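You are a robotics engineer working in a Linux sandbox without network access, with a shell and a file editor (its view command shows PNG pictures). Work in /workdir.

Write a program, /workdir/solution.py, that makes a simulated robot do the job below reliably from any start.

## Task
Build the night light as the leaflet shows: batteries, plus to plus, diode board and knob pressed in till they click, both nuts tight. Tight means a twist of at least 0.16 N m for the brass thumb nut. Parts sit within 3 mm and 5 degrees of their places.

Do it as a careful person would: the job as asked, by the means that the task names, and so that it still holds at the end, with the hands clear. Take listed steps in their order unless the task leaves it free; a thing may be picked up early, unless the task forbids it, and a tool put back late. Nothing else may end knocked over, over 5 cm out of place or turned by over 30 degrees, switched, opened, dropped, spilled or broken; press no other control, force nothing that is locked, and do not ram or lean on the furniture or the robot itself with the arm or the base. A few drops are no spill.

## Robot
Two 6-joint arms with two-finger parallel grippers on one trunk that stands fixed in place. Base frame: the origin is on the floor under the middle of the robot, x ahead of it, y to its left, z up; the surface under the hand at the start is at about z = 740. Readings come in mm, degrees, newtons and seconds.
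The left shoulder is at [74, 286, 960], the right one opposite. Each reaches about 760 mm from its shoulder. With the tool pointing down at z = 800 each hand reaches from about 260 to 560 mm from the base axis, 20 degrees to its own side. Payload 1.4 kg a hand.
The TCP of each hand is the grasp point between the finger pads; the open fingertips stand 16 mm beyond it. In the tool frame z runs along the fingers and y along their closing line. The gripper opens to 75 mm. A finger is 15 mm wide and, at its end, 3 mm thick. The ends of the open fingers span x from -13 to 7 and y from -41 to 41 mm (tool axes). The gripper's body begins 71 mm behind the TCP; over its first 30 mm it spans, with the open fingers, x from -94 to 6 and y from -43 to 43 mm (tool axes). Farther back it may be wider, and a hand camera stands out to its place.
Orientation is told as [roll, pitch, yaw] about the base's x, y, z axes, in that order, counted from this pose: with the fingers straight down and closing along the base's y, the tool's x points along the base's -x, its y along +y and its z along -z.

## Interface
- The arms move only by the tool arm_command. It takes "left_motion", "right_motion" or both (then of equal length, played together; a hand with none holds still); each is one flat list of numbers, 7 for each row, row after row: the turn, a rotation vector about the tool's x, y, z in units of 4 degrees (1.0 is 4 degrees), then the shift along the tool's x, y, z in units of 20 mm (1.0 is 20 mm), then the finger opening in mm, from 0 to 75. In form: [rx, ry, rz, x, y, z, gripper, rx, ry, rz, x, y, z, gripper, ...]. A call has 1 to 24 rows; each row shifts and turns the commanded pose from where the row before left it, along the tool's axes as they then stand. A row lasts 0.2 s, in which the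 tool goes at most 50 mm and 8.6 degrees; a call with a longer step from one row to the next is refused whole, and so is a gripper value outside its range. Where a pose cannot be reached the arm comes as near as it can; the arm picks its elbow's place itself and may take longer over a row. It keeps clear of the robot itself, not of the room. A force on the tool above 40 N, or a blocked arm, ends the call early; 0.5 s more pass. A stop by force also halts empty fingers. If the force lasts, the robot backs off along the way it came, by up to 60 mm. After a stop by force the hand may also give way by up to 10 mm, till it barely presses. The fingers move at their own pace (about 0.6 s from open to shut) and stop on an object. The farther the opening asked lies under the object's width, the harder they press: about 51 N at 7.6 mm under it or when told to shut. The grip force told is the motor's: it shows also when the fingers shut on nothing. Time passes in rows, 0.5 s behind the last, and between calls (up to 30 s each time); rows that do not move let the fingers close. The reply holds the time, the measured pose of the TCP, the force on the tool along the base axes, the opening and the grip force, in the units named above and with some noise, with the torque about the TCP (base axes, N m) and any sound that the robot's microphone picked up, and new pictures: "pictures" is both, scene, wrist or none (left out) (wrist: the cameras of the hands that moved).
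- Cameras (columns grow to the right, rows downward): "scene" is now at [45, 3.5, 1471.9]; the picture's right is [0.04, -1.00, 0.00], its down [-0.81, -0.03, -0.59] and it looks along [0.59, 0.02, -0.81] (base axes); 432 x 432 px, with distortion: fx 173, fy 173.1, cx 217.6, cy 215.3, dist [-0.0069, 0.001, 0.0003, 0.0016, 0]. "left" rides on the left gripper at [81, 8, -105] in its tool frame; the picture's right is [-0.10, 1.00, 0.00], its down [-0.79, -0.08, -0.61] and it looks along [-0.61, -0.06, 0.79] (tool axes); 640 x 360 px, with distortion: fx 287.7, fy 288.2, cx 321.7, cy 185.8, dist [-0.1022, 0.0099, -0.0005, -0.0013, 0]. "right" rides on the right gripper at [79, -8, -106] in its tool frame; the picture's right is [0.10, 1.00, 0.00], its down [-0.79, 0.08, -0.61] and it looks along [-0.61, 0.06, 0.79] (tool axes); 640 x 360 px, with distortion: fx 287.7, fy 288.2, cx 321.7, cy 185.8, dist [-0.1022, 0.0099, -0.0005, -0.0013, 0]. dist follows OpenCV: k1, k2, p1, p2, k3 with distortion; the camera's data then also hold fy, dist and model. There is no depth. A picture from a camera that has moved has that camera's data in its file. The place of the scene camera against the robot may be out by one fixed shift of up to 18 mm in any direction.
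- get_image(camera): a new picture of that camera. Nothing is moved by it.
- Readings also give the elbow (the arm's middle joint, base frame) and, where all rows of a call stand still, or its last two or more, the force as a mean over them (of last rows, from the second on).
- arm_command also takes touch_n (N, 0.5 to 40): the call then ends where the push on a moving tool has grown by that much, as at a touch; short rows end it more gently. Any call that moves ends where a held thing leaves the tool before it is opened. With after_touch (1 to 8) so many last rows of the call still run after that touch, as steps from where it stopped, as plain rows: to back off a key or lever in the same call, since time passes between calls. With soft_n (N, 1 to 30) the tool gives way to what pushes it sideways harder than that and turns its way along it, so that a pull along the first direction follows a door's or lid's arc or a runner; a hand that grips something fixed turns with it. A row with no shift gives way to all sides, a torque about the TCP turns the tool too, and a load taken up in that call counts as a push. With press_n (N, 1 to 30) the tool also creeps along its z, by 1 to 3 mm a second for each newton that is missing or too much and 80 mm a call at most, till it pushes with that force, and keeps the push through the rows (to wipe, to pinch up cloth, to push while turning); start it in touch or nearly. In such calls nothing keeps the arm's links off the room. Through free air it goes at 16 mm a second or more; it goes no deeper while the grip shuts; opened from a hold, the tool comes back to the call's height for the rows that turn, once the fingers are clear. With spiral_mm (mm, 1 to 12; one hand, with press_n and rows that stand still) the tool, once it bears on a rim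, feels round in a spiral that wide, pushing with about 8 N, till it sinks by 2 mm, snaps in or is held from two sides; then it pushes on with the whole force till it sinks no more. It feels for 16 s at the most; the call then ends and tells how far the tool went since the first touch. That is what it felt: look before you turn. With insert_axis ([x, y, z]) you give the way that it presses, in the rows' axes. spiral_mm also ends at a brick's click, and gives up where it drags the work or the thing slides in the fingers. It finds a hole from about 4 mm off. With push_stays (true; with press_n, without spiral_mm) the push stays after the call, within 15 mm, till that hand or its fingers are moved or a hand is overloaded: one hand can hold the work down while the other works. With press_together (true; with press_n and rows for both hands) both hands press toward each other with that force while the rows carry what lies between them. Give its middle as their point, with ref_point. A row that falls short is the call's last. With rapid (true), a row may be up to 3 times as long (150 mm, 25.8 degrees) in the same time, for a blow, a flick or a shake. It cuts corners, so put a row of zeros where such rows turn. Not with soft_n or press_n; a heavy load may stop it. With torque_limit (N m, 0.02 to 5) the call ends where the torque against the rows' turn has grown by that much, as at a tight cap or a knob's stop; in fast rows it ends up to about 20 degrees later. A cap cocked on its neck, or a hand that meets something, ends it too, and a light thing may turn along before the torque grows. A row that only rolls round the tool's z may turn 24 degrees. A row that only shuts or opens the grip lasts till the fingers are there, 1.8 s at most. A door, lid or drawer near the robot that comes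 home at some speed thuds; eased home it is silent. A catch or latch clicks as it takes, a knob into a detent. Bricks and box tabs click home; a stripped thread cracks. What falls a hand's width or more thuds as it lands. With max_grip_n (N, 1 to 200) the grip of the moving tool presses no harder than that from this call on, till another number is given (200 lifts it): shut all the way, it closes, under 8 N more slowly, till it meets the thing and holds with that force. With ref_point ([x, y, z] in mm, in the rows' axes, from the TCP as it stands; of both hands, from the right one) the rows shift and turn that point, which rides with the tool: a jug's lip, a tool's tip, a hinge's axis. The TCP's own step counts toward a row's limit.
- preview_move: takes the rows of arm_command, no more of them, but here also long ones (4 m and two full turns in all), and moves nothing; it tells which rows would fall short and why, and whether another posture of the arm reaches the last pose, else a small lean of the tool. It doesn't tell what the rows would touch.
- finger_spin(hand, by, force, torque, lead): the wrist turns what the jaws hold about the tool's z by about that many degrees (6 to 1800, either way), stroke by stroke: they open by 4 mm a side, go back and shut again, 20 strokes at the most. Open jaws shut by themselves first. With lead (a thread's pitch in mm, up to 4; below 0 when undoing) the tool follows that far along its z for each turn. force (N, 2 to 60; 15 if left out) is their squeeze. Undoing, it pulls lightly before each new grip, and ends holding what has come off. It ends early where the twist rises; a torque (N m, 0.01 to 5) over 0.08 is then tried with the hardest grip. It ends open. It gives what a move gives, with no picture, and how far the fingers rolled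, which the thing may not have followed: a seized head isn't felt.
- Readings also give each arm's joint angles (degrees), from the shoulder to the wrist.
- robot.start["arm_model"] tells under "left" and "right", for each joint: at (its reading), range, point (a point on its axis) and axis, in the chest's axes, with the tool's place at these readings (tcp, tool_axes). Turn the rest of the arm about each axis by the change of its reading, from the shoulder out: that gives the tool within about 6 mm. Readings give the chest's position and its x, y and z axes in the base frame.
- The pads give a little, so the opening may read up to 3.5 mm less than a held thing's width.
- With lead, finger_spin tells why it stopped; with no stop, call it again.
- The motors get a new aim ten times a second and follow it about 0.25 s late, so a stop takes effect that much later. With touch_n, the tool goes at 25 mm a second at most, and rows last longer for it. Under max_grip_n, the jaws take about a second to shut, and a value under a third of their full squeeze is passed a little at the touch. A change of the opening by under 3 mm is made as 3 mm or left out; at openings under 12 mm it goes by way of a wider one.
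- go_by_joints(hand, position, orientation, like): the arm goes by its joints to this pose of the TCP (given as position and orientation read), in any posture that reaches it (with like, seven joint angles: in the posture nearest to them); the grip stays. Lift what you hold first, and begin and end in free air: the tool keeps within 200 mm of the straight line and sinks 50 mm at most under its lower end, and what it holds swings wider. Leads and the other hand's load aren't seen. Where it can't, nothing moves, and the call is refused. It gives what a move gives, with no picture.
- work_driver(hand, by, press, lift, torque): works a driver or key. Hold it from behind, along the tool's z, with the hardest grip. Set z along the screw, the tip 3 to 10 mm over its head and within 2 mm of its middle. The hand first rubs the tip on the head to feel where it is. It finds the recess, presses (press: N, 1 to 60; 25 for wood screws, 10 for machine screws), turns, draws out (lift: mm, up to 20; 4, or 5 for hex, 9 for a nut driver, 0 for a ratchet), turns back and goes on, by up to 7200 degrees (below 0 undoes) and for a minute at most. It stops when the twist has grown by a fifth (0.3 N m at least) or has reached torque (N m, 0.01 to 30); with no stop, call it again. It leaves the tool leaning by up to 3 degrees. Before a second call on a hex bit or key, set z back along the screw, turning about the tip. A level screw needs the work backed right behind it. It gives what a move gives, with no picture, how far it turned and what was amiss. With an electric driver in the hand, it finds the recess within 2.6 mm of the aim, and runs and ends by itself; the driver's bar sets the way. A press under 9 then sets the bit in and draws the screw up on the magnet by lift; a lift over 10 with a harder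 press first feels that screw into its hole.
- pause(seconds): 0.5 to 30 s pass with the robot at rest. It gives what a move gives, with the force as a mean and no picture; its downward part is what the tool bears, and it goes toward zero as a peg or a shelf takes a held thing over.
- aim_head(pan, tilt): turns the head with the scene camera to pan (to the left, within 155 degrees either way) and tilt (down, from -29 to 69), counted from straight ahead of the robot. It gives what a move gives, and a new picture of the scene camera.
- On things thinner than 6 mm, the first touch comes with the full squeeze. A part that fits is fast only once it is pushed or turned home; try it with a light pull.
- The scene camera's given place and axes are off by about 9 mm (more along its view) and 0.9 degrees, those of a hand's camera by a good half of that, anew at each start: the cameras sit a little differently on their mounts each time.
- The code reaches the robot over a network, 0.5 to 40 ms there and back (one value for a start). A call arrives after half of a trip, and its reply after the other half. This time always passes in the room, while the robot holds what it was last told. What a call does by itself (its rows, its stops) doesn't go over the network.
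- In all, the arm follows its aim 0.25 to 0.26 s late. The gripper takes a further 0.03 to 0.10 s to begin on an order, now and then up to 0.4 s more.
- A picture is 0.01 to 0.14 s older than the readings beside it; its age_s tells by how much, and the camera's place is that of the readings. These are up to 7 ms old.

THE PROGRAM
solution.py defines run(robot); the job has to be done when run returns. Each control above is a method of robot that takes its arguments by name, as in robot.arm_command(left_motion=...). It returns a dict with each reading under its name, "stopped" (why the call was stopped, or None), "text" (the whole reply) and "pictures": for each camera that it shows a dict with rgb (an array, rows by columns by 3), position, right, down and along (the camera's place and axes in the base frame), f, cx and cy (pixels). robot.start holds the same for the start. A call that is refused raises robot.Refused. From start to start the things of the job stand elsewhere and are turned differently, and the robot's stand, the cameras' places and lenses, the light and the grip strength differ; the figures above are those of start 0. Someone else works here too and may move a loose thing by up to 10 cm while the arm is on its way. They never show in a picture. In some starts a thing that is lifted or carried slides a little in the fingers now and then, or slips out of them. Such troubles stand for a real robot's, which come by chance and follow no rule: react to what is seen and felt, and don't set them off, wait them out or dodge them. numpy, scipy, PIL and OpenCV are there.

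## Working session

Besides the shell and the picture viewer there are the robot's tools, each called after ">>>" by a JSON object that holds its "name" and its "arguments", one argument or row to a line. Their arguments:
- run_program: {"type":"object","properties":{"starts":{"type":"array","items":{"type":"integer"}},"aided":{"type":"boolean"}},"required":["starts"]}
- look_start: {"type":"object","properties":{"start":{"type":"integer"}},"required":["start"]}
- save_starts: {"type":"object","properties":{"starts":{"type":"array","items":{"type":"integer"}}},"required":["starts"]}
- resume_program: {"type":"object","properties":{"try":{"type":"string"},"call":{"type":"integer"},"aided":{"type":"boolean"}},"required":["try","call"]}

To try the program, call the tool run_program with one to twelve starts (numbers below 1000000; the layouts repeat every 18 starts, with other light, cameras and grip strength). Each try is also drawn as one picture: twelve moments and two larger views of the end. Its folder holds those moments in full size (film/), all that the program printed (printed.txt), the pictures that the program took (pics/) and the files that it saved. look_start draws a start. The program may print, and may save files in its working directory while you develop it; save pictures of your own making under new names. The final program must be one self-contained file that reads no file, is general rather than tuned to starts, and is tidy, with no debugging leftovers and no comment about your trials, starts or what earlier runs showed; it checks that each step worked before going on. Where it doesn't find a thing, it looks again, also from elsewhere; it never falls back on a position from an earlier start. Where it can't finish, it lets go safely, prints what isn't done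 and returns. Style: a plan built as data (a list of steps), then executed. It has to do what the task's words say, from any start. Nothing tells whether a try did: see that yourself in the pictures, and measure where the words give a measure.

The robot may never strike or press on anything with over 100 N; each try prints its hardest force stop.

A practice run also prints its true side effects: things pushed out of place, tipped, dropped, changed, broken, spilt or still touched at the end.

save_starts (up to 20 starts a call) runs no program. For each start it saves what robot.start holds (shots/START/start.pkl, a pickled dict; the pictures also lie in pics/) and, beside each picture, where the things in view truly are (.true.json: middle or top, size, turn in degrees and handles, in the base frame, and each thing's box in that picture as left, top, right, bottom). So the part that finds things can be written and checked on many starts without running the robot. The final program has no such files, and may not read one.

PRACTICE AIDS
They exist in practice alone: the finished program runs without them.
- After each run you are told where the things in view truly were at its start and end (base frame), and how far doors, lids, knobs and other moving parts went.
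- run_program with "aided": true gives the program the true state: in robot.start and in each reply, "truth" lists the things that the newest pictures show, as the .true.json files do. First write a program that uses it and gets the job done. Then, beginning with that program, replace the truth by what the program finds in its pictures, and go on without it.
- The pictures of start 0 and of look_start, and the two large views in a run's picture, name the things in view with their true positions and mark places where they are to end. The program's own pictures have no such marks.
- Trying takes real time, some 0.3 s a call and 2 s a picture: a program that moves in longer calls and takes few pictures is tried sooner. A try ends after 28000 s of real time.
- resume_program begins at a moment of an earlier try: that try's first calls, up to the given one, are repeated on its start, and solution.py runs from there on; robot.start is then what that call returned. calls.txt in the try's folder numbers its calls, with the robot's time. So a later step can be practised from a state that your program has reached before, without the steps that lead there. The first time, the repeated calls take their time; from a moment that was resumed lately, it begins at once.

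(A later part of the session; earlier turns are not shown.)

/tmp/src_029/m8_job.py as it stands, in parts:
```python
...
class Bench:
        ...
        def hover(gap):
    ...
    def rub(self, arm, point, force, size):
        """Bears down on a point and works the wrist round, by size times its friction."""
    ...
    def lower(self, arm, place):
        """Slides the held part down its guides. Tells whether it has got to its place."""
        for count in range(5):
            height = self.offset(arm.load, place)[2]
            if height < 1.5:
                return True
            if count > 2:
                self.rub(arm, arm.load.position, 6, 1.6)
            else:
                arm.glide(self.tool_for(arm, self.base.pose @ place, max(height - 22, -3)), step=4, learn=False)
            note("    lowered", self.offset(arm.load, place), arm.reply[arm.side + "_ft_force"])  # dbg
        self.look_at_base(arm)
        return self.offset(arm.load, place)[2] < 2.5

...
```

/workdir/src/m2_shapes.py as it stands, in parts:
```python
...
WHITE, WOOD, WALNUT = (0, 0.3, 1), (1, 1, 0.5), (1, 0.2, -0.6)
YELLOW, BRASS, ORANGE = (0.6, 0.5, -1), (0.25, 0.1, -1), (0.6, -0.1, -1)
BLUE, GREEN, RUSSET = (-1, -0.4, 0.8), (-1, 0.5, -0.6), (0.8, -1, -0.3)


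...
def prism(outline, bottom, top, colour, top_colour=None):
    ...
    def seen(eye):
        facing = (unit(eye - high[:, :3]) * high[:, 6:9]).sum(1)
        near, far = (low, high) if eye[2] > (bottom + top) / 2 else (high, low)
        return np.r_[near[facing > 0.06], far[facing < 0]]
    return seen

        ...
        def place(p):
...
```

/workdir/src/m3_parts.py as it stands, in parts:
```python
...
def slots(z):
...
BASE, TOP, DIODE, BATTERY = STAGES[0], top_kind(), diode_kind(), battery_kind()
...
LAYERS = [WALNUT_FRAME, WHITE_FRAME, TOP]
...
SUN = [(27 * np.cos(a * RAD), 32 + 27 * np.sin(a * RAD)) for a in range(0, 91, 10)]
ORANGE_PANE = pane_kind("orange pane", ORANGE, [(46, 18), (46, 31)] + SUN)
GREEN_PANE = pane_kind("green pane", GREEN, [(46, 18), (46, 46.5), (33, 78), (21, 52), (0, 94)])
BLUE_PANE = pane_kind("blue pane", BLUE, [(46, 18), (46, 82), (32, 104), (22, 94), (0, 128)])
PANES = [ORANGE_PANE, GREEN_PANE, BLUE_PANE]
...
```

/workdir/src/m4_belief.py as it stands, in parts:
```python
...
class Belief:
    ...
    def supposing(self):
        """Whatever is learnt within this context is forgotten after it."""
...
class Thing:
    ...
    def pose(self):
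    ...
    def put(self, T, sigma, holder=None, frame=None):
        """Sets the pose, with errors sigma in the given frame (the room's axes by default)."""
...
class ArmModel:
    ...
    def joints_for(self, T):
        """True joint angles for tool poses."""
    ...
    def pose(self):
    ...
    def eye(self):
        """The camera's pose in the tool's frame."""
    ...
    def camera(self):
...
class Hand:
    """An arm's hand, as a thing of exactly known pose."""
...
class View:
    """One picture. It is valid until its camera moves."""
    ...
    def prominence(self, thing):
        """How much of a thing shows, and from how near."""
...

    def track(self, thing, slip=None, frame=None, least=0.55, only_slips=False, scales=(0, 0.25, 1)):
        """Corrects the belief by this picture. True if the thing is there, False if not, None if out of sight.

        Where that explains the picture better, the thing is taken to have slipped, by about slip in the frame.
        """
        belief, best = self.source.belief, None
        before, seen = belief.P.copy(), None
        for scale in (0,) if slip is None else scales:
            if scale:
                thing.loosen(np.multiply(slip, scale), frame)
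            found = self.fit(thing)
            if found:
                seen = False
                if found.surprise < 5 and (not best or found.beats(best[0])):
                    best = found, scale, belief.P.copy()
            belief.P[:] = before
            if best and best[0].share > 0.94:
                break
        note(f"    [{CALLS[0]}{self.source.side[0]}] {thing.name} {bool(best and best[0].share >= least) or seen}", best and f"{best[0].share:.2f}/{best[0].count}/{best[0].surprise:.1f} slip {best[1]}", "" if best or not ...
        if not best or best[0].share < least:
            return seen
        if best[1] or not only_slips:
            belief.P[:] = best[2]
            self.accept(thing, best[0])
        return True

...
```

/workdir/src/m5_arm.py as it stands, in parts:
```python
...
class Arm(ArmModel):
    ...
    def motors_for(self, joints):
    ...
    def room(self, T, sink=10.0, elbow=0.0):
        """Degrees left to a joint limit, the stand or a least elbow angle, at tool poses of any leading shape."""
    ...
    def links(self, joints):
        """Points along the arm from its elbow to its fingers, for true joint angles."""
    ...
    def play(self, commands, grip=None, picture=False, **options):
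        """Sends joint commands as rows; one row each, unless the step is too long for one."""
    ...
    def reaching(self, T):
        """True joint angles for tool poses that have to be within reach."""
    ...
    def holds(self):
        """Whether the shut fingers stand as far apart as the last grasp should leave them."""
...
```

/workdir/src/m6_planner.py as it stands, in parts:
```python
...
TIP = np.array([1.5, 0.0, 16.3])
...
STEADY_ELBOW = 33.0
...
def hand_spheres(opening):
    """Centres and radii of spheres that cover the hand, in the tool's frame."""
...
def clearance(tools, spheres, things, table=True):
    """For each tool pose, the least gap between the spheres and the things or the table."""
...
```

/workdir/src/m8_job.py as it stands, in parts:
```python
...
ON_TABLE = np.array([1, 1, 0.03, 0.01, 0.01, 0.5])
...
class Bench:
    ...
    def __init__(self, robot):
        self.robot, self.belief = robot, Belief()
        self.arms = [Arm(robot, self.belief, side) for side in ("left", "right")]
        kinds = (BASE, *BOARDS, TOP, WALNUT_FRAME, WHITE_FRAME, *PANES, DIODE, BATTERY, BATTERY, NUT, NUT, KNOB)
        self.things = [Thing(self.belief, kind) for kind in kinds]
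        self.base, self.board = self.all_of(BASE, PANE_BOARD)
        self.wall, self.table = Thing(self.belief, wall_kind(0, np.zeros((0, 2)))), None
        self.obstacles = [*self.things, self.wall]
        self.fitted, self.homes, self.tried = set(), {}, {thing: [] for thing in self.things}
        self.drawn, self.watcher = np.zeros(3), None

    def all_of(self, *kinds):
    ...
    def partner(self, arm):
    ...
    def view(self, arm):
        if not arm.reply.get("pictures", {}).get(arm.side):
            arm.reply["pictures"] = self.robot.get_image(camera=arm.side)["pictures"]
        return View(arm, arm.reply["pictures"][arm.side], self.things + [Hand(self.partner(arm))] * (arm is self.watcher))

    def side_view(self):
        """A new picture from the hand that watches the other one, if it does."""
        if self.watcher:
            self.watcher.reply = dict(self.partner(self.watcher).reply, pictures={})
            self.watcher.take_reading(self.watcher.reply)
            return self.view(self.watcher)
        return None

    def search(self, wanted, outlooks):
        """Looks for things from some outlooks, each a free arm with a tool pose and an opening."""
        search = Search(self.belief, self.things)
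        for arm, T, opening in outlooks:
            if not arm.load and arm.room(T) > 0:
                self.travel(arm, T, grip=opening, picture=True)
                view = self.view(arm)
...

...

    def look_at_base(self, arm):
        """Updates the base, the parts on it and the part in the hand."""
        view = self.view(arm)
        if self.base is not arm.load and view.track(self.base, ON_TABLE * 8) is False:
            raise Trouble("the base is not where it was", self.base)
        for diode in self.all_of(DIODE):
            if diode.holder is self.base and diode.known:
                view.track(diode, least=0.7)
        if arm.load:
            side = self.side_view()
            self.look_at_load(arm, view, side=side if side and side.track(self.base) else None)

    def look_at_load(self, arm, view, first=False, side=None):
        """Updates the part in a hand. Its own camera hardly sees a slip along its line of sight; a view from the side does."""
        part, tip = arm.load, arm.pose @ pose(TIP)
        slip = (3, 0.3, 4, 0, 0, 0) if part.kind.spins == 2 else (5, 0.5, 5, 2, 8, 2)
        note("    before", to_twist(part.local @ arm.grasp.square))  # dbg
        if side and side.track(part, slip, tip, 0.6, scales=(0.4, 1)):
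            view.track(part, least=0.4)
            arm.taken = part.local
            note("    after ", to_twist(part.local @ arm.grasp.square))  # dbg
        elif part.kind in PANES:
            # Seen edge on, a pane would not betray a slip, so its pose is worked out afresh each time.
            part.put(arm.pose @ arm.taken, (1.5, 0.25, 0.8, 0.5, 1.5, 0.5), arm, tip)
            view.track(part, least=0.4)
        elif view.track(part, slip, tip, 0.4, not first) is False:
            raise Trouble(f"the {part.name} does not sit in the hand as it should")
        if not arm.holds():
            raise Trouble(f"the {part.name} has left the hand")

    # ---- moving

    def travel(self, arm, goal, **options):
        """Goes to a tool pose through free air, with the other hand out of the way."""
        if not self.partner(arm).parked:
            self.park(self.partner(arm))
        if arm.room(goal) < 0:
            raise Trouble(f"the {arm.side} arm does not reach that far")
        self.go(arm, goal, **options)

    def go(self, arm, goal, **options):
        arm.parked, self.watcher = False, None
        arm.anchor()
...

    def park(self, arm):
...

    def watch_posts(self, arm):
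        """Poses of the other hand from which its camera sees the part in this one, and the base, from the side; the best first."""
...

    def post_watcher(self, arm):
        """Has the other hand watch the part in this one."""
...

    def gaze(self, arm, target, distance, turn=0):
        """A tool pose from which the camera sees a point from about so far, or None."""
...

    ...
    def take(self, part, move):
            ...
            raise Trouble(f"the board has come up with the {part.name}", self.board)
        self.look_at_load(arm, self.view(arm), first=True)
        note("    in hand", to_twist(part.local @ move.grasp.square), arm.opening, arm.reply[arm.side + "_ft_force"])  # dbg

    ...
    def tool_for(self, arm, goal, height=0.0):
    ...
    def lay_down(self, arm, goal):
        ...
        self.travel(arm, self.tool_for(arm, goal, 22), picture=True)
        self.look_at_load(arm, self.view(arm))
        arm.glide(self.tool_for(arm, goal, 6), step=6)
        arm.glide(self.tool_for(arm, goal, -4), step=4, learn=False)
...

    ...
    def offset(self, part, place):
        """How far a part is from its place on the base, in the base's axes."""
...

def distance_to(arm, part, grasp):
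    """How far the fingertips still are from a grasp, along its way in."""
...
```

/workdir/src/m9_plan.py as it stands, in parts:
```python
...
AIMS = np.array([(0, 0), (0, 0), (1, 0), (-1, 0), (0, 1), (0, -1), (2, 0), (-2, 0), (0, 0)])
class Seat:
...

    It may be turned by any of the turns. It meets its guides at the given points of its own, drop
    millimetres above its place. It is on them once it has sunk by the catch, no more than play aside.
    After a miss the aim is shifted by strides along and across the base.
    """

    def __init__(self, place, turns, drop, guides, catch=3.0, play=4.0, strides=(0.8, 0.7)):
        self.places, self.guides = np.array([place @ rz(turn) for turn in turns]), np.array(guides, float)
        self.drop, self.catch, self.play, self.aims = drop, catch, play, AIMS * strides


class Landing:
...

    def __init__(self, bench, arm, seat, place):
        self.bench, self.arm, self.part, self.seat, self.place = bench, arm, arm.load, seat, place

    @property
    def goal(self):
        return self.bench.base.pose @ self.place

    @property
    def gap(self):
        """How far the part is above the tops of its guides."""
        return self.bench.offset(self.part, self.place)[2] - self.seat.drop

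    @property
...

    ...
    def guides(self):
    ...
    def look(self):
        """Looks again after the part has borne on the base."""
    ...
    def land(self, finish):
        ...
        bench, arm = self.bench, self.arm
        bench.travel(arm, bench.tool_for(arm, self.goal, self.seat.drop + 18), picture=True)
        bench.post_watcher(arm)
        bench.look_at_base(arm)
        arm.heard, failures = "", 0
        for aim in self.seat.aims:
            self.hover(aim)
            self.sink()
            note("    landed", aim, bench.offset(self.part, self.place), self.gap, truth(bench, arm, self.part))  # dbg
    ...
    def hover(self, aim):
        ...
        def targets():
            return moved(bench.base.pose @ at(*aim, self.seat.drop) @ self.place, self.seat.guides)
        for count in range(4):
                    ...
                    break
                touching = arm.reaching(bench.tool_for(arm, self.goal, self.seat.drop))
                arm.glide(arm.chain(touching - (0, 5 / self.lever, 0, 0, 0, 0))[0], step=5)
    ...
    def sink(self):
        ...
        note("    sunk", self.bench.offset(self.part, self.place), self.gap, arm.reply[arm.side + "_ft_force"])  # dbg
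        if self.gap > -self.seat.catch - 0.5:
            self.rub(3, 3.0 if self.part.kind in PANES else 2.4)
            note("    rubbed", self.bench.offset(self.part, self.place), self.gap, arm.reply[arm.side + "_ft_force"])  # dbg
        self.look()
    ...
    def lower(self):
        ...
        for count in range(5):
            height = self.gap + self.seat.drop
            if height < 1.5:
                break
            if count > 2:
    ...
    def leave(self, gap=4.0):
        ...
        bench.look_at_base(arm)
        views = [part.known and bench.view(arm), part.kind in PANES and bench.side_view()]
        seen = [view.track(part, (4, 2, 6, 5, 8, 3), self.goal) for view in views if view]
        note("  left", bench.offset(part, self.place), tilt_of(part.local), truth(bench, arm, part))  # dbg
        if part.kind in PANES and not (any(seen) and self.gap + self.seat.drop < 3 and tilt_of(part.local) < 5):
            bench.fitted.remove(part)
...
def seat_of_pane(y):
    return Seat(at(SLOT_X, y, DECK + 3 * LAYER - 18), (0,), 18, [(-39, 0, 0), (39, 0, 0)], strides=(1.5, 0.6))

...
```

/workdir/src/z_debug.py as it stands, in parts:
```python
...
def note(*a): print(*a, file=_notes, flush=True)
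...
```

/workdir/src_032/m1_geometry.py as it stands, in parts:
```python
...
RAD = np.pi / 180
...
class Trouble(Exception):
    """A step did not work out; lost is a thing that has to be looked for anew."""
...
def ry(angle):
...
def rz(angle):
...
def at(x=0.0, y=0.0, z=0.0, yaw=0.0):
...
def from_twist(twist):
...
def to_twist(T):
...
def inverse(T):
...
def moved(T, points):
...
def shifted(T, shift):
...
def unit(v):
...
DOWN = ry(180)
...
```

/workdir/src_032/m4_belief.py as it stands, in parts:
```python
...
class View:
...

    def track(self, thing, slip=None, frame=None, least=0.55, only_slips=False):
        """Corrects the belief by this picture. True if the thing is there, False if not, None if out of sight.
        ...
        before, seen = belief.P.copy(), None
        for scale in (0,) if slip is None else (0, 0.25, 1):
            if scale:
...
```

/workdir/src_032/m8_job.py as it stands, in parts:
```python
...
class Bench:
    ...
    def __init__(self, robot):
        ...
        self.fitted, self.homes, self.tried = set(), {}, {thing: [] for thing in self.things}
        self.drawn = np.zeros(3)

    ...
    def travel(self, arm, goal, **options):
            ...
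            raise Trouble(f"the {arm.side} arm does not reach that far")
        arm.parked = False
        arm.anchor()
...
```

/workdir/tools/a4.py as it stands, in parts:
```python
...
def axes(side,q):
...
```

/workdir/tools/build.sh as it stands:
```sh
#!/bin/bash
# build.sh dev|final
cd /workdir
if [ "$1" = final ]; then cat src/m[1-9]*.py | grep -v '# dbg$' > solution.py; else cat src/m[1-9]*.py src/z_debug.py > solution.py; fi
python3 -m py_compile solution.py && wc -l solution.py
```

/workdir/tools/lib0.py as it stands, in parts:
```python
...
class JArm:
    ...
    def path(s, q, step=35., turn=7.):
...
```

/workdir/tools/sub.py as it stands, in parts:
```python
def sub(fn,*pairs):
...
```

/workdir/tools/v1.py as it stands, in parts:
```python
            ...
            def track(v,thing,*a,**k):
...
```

```bash
cd /workdir; cat tools/e9.py; python3 - <<'E'
import sys; sys.path.insert(0,'tools')
from sub import sub
sub('m2','''YELLOW, BRASS, ORANGE = (0.6, 0.5, -1), (0.25, 0.1, -1), (0.6, -0.1, -1)
BLUE, GREEN, RUSSET = (-1, -0.4, 0.8), (-1, 0.5, -0.6), (0.8, -1, -0.3)
''','''YELLOW, BRASS = (0.6, 0.5, -1), (0.25, 0.1, -1)
BLUE, GREEN, RUSSET = (-1, -0.4, 0.8), (-1, 0.5, -0.6), (0.8, -1, -0.3)
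# The panes' colours are blind to the edges between pale wood and its dark slots.
AMBER, LEAF, AZURE = (1, -0.7, -0.55), (-0.78, 1, -0.2), (-0.65, 0, 1)
''','''        near, far = (low, high) if eye[2] > (bottom + top) / 2 else (high, low)
        return np.r_[near[facing > 0.06], far[facing < 0]]
''','''        return np.concatenate([edges[facing < 0] if beyond else edges[facing > 0.06]
                               for edges, beyond in ((low, eye[2] < bottom), (high, eye[2] > top))])
''')
sub('m3','"orange pane", ORANGE','"orange pane", AMBER','"green pane", GREEN','"green pane", LEAF','"blue pane", BLUE','"blue pane", AZURE')
s=open('src/m8_job.py').read()
a=s.index('    def side_view'); b=s.index('    def search')
s=s[:a]+s[b:]
a=s.index('    def look_at_base'); b=s.index('    # ---- moving')
s=s[:a]+'''    def look_at_base(self, arm):
        """Updates the base, the parts on it and the part in the hand."""
        view = self.view(arm)
        if self.base is not arm.load and view.track(self.base, ON_TABLE * 8) is False:
            raise Trouble("the base is not where it was", self.base)
        for diode in self.all_of(DIODE):
            if diode.holder is self.base and diode.known:
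                view.track(diode, least=0.7)
        if arm.load:
            self.look_at_load(arm)

    def look_at_load(self, arm, first=False):
        """Updates the part in a hand, which may have slid between the pads."""
        view, part, tip = self.view(arm), arm.load, arm.pose @ pose(TIP)
        if part.kind in PANES:
            # Seen edge on, a pane would not betray a slip, so its pose is worked out afresh each time.
            part.put(arm.pose @ arm.taken, (0.8, 0.25, 0.8, 0.5, 1, 0.5), arm, tip)
            view.track(part, least=0.4)
        elif view.track(part, sliding(part), tip, 0.4, not first) is False:
            raise Trouble(f"the {part.name} does not sit in the hand as it should")
        if not arm.holds():
            raise Trouble(f"the {part.name} has left the hand")

    def look_from_side(self, arm):
        """A hand's own camera hardly sees its load slide along the line of sight, so the other hand's camera has a look."""
        other, part, tip = self.partner(arm), arm.load, pose(TIP)
        post = self.side_post(arm)
        if post is None:
            return
        self.go(other, post)
        arm.play([arm.command], picture=True)
        own, side = self.view(arm), self.view(other)
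        side.things = [*self.things, Hand(arm)]
        with self.belief.supposing():
            part.put(arm.pose @ arm.taken, sliding(part) * (1, 0.7, 1, 0.3, 0.7, 0.3), arm, arm.pose @ tip)
            seen = all(view.track(thing, least=least) for view, thing, least in (
                (own, self.base, 0.55), (side, self.base, 0.55), (side, part, 0.6), (own, part, 0.4)))
            slide = to_twist(inverse(tip) @ part.local @ inverse(arm.taken) @ tip) * (1, 0, 1, 0, 1, 0)
        note(f"    side {seen} slide {slide} before", to_twist(inverse(tip) @ part.local @ inverse(arm.taken) @ tip))  # dbg
        if seen:
            arm.taken = tip @ from_twist(slide) @ inverse(tip) @ arm.taken
            part.put(arm.pose @ arm.taken, (0.5, 0.35, 0.5, 0.6, 0.6, 0.6), arm, arm.pose @ tip)
            own.track(part, least=0.4)
        self.park(other)

'''+s[b:]
a=s.index('    def watch_posts'); b=s.index('    def gaze')
s=s[:a]+'''    def side_post(self, arm):
        """The pose of the other hand from which its camera best sees the part in this one, and the base, or None."""
        other, part, hand = self.partner(arm), arm.load, Hand(arm)
        view = View(other, self.robot.start["pictures"][other.side], [*self.things, hand])
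        spheres, sight, best = hand_spheres(other.opening), unit(part.position - arm.camera[:3, 3]), (0, None)
        for heading, dip, distance, swing, lean in itertools.product(range(0, 360, 15), (27, 42), (230, 290), (-60, 0, 60), (0, 25)):
            ray, T = (rz(heading) @ ry(dip))[:3, 0], rz(heading) @ ry(-lean) @ rz(swing) @ DOWN
            T = shifted(T, part.position - ray * distance - (T @ other.eye)[:3, 3])
            if other.load or other.room(T) < 6 or clearance(T, spheres, [*self.obstacles, hand])[0] < 25:
                continue
            joints, beside = other.joints_for(T), np.linalg.norm((moved(T, spheres[:, :3]) - arm.pose[:3, 3])[:, :2], axis=1)
            if (beside - spheres[:, 3]).min() > 110 and np.linalg.norm(other.links(joints)[:, None] - arm.links(arm.joints), axis=2).min() > 140:
                with self.belief.supposing():
                    other.motors = other.motors_for(joints)
                    worth = view.prominence(part) * view.prominence(self.base) ** 0.3
                worth *= np.linalg.norm(np.cross(ray, sight)) * (0.3 + abs(ray @ arm.pose[:3, 1]))
                best = max(best, (worth, T), key=lambda post: post[0])
        note(f"    post {best[0]}", best[0] and to_twist(best[1] @ DOWN))  # dbg
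        return best[1]

'''+s[b:]
open('src/m8_job.py','w').write(s)
sub('m8','self.drawn, self.watcher = np.zeros(3), None','self.drawn = np.zeros(3)',
'''self.things + [Hand(self.partner(arm))] * (arm is self.watcher))''','self.things)',
'arm.parked, self.watcher = False, None','arm.parked = False',
'self.look_at_load(arm, self.view(arm), first=True)','self.look_at_load(arm, first=True)',
'''        self.look_at_load(arm, self.view(arm))
''','''        self.look_at_load(arm)
''','''def distance_to(''','''def sliding(part):
    """By about how much a part may slide in the fingers, at their tips and in the tool's axes."""
    return np.array((3, 0.3, 4, 0, 0, 0) if part.kind.spins == 2 else (5, 0.5, 5, 2, 8, 2))


def distance_to(''')
sub('m4','''only_slips=False, scales=(0, 0.25, 1)):''','only_slips=False):','''if slip is None else scales:''','''if slip is None else (0, 0.25, 1):''')
sub('m9','''    It may be turned by any of the turns. It meets its guides at the given points of its own, drop
    millimetres above its place. It is on them once it has sunk by the catch, no more than play aside.
    After a miss the aim is shifted by strides along and across the base.
    """

    def __init__(self, place, turns, drop, guides, catch=3.0, play=4.0, strides=(0.8, 0.7)):
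        self.places, self.guides = np.array([place @ rz(turn) for turn in turns]), np.array(guides, float)
        self.drop, self.catch, self.play, self.aims = drop, catch, play, AIMS * strides
''','''    It may be turned by any of the turns. It meets its guides at the given points of its own, drop
    millimetres above its place, and canted so that one end leads. It is on them once it has sunk by
    the catch, no more than play aside. After a miss the aim is shifted by strides along and across the base.
    """

    def __init__(self, place, turns, drop, guides, catch=3.0, play=4.0, strides=(0.8, 0.7), cant=0.0):
        self.places, self.guides = np.array([place @ rz(turn) for turn in turns]), np.array(guides, float)
        self.drop, self.catch, self.play, self.aims = drop, catch, play, AIMS * strides
        self.entries = [at(-way * cant / 5, 0, drop + self.guides[-1, 0] * cant * RAD) @ ry(way * cant) for way in (1, -1)]
''','''        self.bench, self.arm, self.part, self.seat, self.place = bench, arm, arm.load, seat, place
''','''        self.bench, self.arm, self.part, self.seat, self.place = bench, arm, arm.load, seat, place
        self.entry = max(seat.entries, key=lambda entry: arm.room(bench.tool_for(arm, self.goal @ entry), 50, STEADY_ELBOW))
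''','''    @property
    def gap(self):
        """How far the part is above the tops of its guides."""
        return self.bench.offset(self.part, self.place)[2] - self.seat.drop
''','''    @property
    def height(self):
        return self.bench.offset(self.part, self.place)[2]

    @property
    def gap(self):
        """How far the part is above the tops of its guides."""
        return self.height - self.entry[2, 3]
''','''        bench.travel(arm, bench.tool_for(arm, self.goal, self.seat.drop + 18), picture=True)
        bench.post_watcher(arm)
        bench.look_at_base(arm)
        arm.heard, failures = "", 0
        for aim in self.seat.aims:
            self.hover(aim)
''','''        bench.travel(arm, bench.tool_for(arm, self.goal @ self.entry, 18), picture=True)
        bench.look_at_base(arm)
        arm.heard, failures = "", 0
        for count, aim in enumerate(self.seat.aims):
            if count % 3 == 1 and self.part.kind not in LAYERS:
                with contextlib.suppress(Trouble):
                    bench.look_from_side(arm)
            self.hover(aim)
''','''            return moved(bench.base.pose @ at(*aim, self.seat.drop) @ self.place, self.seat.guides)''','''            return moved(bench.base.pose @ at(*aim) @ self.place @ self.entry, self.seat.guides)''',
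'''arm.reaching(bench.tool_for(arm, self.goal, self.seat.drop))''','''arm.reaching(bench.tool_for(arm, self.goal @ self.entry))''',
'''        if self.gap > -self.seat.catch - 0.5:
            self.rub(3, 3.0 if self.part.kind in PANES else 2.4)
''','''        for count in range(3):
            if self.gap < -self.seat.catch - 0.5 or count and self.gap > -2.5:
                break
            self.rub(3, 3.0 if self.part.kind in PANES else 2.4)
''','''            height = self.gap + self.seat.drop
            if height < 1.5:
''','''            if self.height < 1.5:
''','max(height - 22, -3)','max(self.height - 22, -3)',
'''        views = [part.known and bench.view(arm), part.kind in PANES and bench.side_view()]
        seen = [view.track(part, (4, 2, 6, 5, 8, 3), self.goal) for view in views if view]
''','''        seen = part.known and bench.view(arm).track(part, (4, 2, 6, 5, 8, 3), self.goal)
''','''not (any(seen) and self.gap + self.seat.drop < 3 and''','''not (seen and self.height < 3 and''',
'''[(-39, 0, 0), (39, 0, 0)], strides=(1.5, 0.6))''','''[(-39, 0, 0), (39, 0, 0)], 7.5, strides=(1.5, 0.6), cant=4)''')
E
grep -n "watcher\|side_view" src/*.py; sed -i 's/P=b.watch_posts(a); out+=f. W{len(P)}./P=[p for p in [b.side_post(a)] if p is not None]/' tools/dry.py; tools/build.sh dev
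```

```text
from e7 import *
for s in map(int,sys.argv[1:]):
    f=open(f'/workdir/fits/log{s}.txt','w'); core.note=lambda *a:print(*a,file=f,flush=True)
    t0=time.time(); b,S,tr=prep(s); line=''
    for t in b.things[:int(__import__('os').environ.get('N',99))]:
        S.find(t)
        if not t.known: line+=f' | {t.name} MISSING {S.tally}'; continue
        e=err(t,tr); yaw=0 if t.kind.spins==2 else e[1] if t.kind in (BASE,TOP,BATTERY,PANE_BOARD,*PANES) else wrapped(2*e[1])/2
        sh=S.tally[0]/S.tally.sum()
        if np.linalg.norm(e[0])>4.5 or abs(yaw)>3 or (abs(e[2]-e[3])>3 and t.kind is not BATTERY) or sh<.75 or t.kind in PANES: line+=f' | {t.name} {sh:.2f}/{S.tally[0]:.0f} {e[0].round(0)} yaw {yaw:.0f} tilt {e[2]:.0f}/{e[3]}'
    print(s,'%.0fs'%(time.time()-t0),line,flush=True)
2539 solution.py
```

```bash
cd /workdir; python3 tools/v2.py 2>&1 | grep "start40"; python3 - <<'E'
import sys; sys.path.insert(0,'/workdir/tools')
from v2 import *
for run,looks in D: print(run[-7:],looks[1]['name'][:3],inverse(looks[1]['rel'])[:3,3],inverse(looks[3]['rel'])[:3,3],looks[1]['eye'][:3,3])
E
(N=9 python3 tools/e9.py 0 8 4 & N=9 python3 tools/e9.py 11 5 16; wait) | sed 's/ yaw [-0-9]* tilt [0-9/]*//g'
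```

```text
start40 ora 28 30 c -0.02 sd 0.12 w -0.01 sd 0.21 nan  0 s 18.5 | c -0.02 sd 0.08 w -0.01 sd 0.15 nan  0 s 17.6 [222. 136.  26.] [242. 221. 184.]
start40 gre 34 54 c -0.01 sd 0.08 w -0.23 sd 0.13 nan  0 s 18.1 | c -0.01 sd 0.07 w -0.24 sd 0.12 nan  0 s 17.1 [ 43.5 138.5  49.5] [229.5 200.5 152.5]
start40 blu 48 70 c -0.10 sd 0.04 w -0.35 sd 0.07 nan  0 s 19.2 | c -0.10 sd 0.04 w -0.35 sd 0.07 nan  0 s 19.2 [ 56.5  93.  163. ] [166. 139. 110.]
start40 ora 28 32 c  0.63 sd 0.13 w  0.34 sd 0.13 nan  0 s 11.7 | c  0.59 sd 0.09 w  0.27 sd 0.08 nan  0 s 11.8 [236.  162.   99.5] [234.  208.  163.5]
start40 gre 18 66 c -0.03 sd 0.07 w -0.20 sd 0.15 nan  0 s 23.9 | c -0.03 sd 0.07 w -0.20 sd 0.15 nan  0 s 23.6 [ 39. 191.  90.] [219.  192.  143.5]
start40 blu 8 66 c  0.09 sd 0.03 w  0.02 sd 0.09 nan  0 s 35.0 | c  0.09 sd 0.03 w  0.02 sd 0.09 nan  0 s 35.0 [ 66.  128.5 231. ] [211.  181.5 130.5]
start31 ora [-78.73  -9.27 159.36] [-81.    -8.64 157.79] [  79.71   -9.94 -105.45]
start31 gre [ 75.09   9.6  184.77] [ 77.96  10.24 182.64] [  79.53   -9.84 -105.13]
start31 blu [-81.08 -10.5  210.95] [-78.75 -10.   212.35] [  79.43   -9.9  -105.  ]
start40 ora [-88.21  -0.91 142.46] [-86.54  -0.9  141.93] [ 70.83  -0.74 -97.74]
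start40 gre [-85.18  -0.68 169.56] [-86.24   0.32 168.38] [ 70.89  -0.51 -97.56]
start40 blu [-92.91  -0.58 197.5 ] [-94.97   0.36 195.22] [ 70.98  -0.52 -97.44]
start45 ora [ 85.76  11.   160.28] [ 86.56  10.02 158.98] [  85.38  -11.15 -105.61]
start45 gre [ 86.06  12.71 184.89] [ 89.25  12.7  181.79] [  85.16  -11.09 -105.26]
start45 blu [110.63  11.86 194.67] [110.72  10.91 195.56] [  85.03  -11.14 -105.05]
start36 ora [ 79.94  12.59 162.02] [ 75.91  11.76 162.69] [  78.89  -12.21 -109.84]
start36 gre [ 77.15  11.7  190.41] [ 77.64  11.78 189.82] [  78.74  -12.09 -109.48]
start36 blu [-25.31 -15.22 234.21] [-29.95 -12.42 231.35] [  78.83  -12.18 -109.71]
start36 ora [ 78.62  14.86 163.36] [ 81.03  11.37 160.94] [  78.58  -12.37 -107.65]
start36 gre [ 75.73  11.84 190.09] [ 78.06  12.62 187.74] [  78.46  -12.32 -107.63]
start36 blu [  4.28 -13.6  240.48] [ -0.45 -12.71 240.24] [  78.33  -12.42 -107.58]
start43 ora [124.16  10.26 102.72] [121.31  10.93 108.76] [  71.48  -11.5  -103.33]
start43 gre [128.74  11.87 136.01] [128.92  11.44 135.74] [  71.47  -11.5  -103.34]
start43 blu [136.08  11.79 139.82] [136.94  11.47 137.63] [  71.46  -11.35 -103.07]
tart107 ora [-80.14  -3.03 172.74] [-80.09  -3.5  172.73] [  82.72   -5.11 -117.23]
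tart107 gre [-80.21  -4.61 198.1 ] [-79.97  -4.58 198.12] [  82.38   -4.38 -116.61]
tart107 blu [-81.6   -4.2  222.17] [-82.29  -3.91 221.95] [  82.36   -4.4  -116.57]
start40 ora [ 71.71   0.77 154.32] [ 72.4    4.19 152.79] [ 72.19  -0.87 -98.79]
start40 gre [ 70.74   0.4  177.8 ] [ 68.83  -0.02 176.23] [ 71.72  -0.68 -97.34]
start40 blu [ 97.37   0.69 186.52] [ 97.56   0.4  185.05] [ 71.34  -0.63 -96.79]
0 82s  | orange pane 0.89/270 [1. 0. 0.] | green pane 0.92/387 [1. 0. 0.] | blue pane 0.90/419 [1. 1. 0.]
11 94s  | orange pane 0.90/274 [2. 0. 0.] | green pane 0.91/344 [ 2. -0.  0.] | blue pane 0.88/442 [ 2. -0.  0.]
8 76s  | orange pane 0.88/229 [ 1. -0.  0.] | green pane 0.93/686 [ 1. -0.  0.] | blue pane 0.87/456 [ 1. -0.  0.]
5 75s  | orange pane 0.94/212 [1. 0. 0.] | green pane 0.93/560 [1. 0. 0.] | blue pane 0.80/374 [1. 0. 0.]
4 67s  | orange pane 0.87/226 [1. 0. 0.] | green pane 0.92/561 [1. 0. 0.] | blue pane 0.89/502 [1. 0. 0.]
16 72s  | orange pane 0.88/281 [2. 0. 0.] | green pane 0.92/447 [2. 1. 0.] | blue pane 0.88/524 [2. 1. 0.]
```

```bash
cd /workdir; tools/build.sh dev
```

```text
2539 solution.py
```

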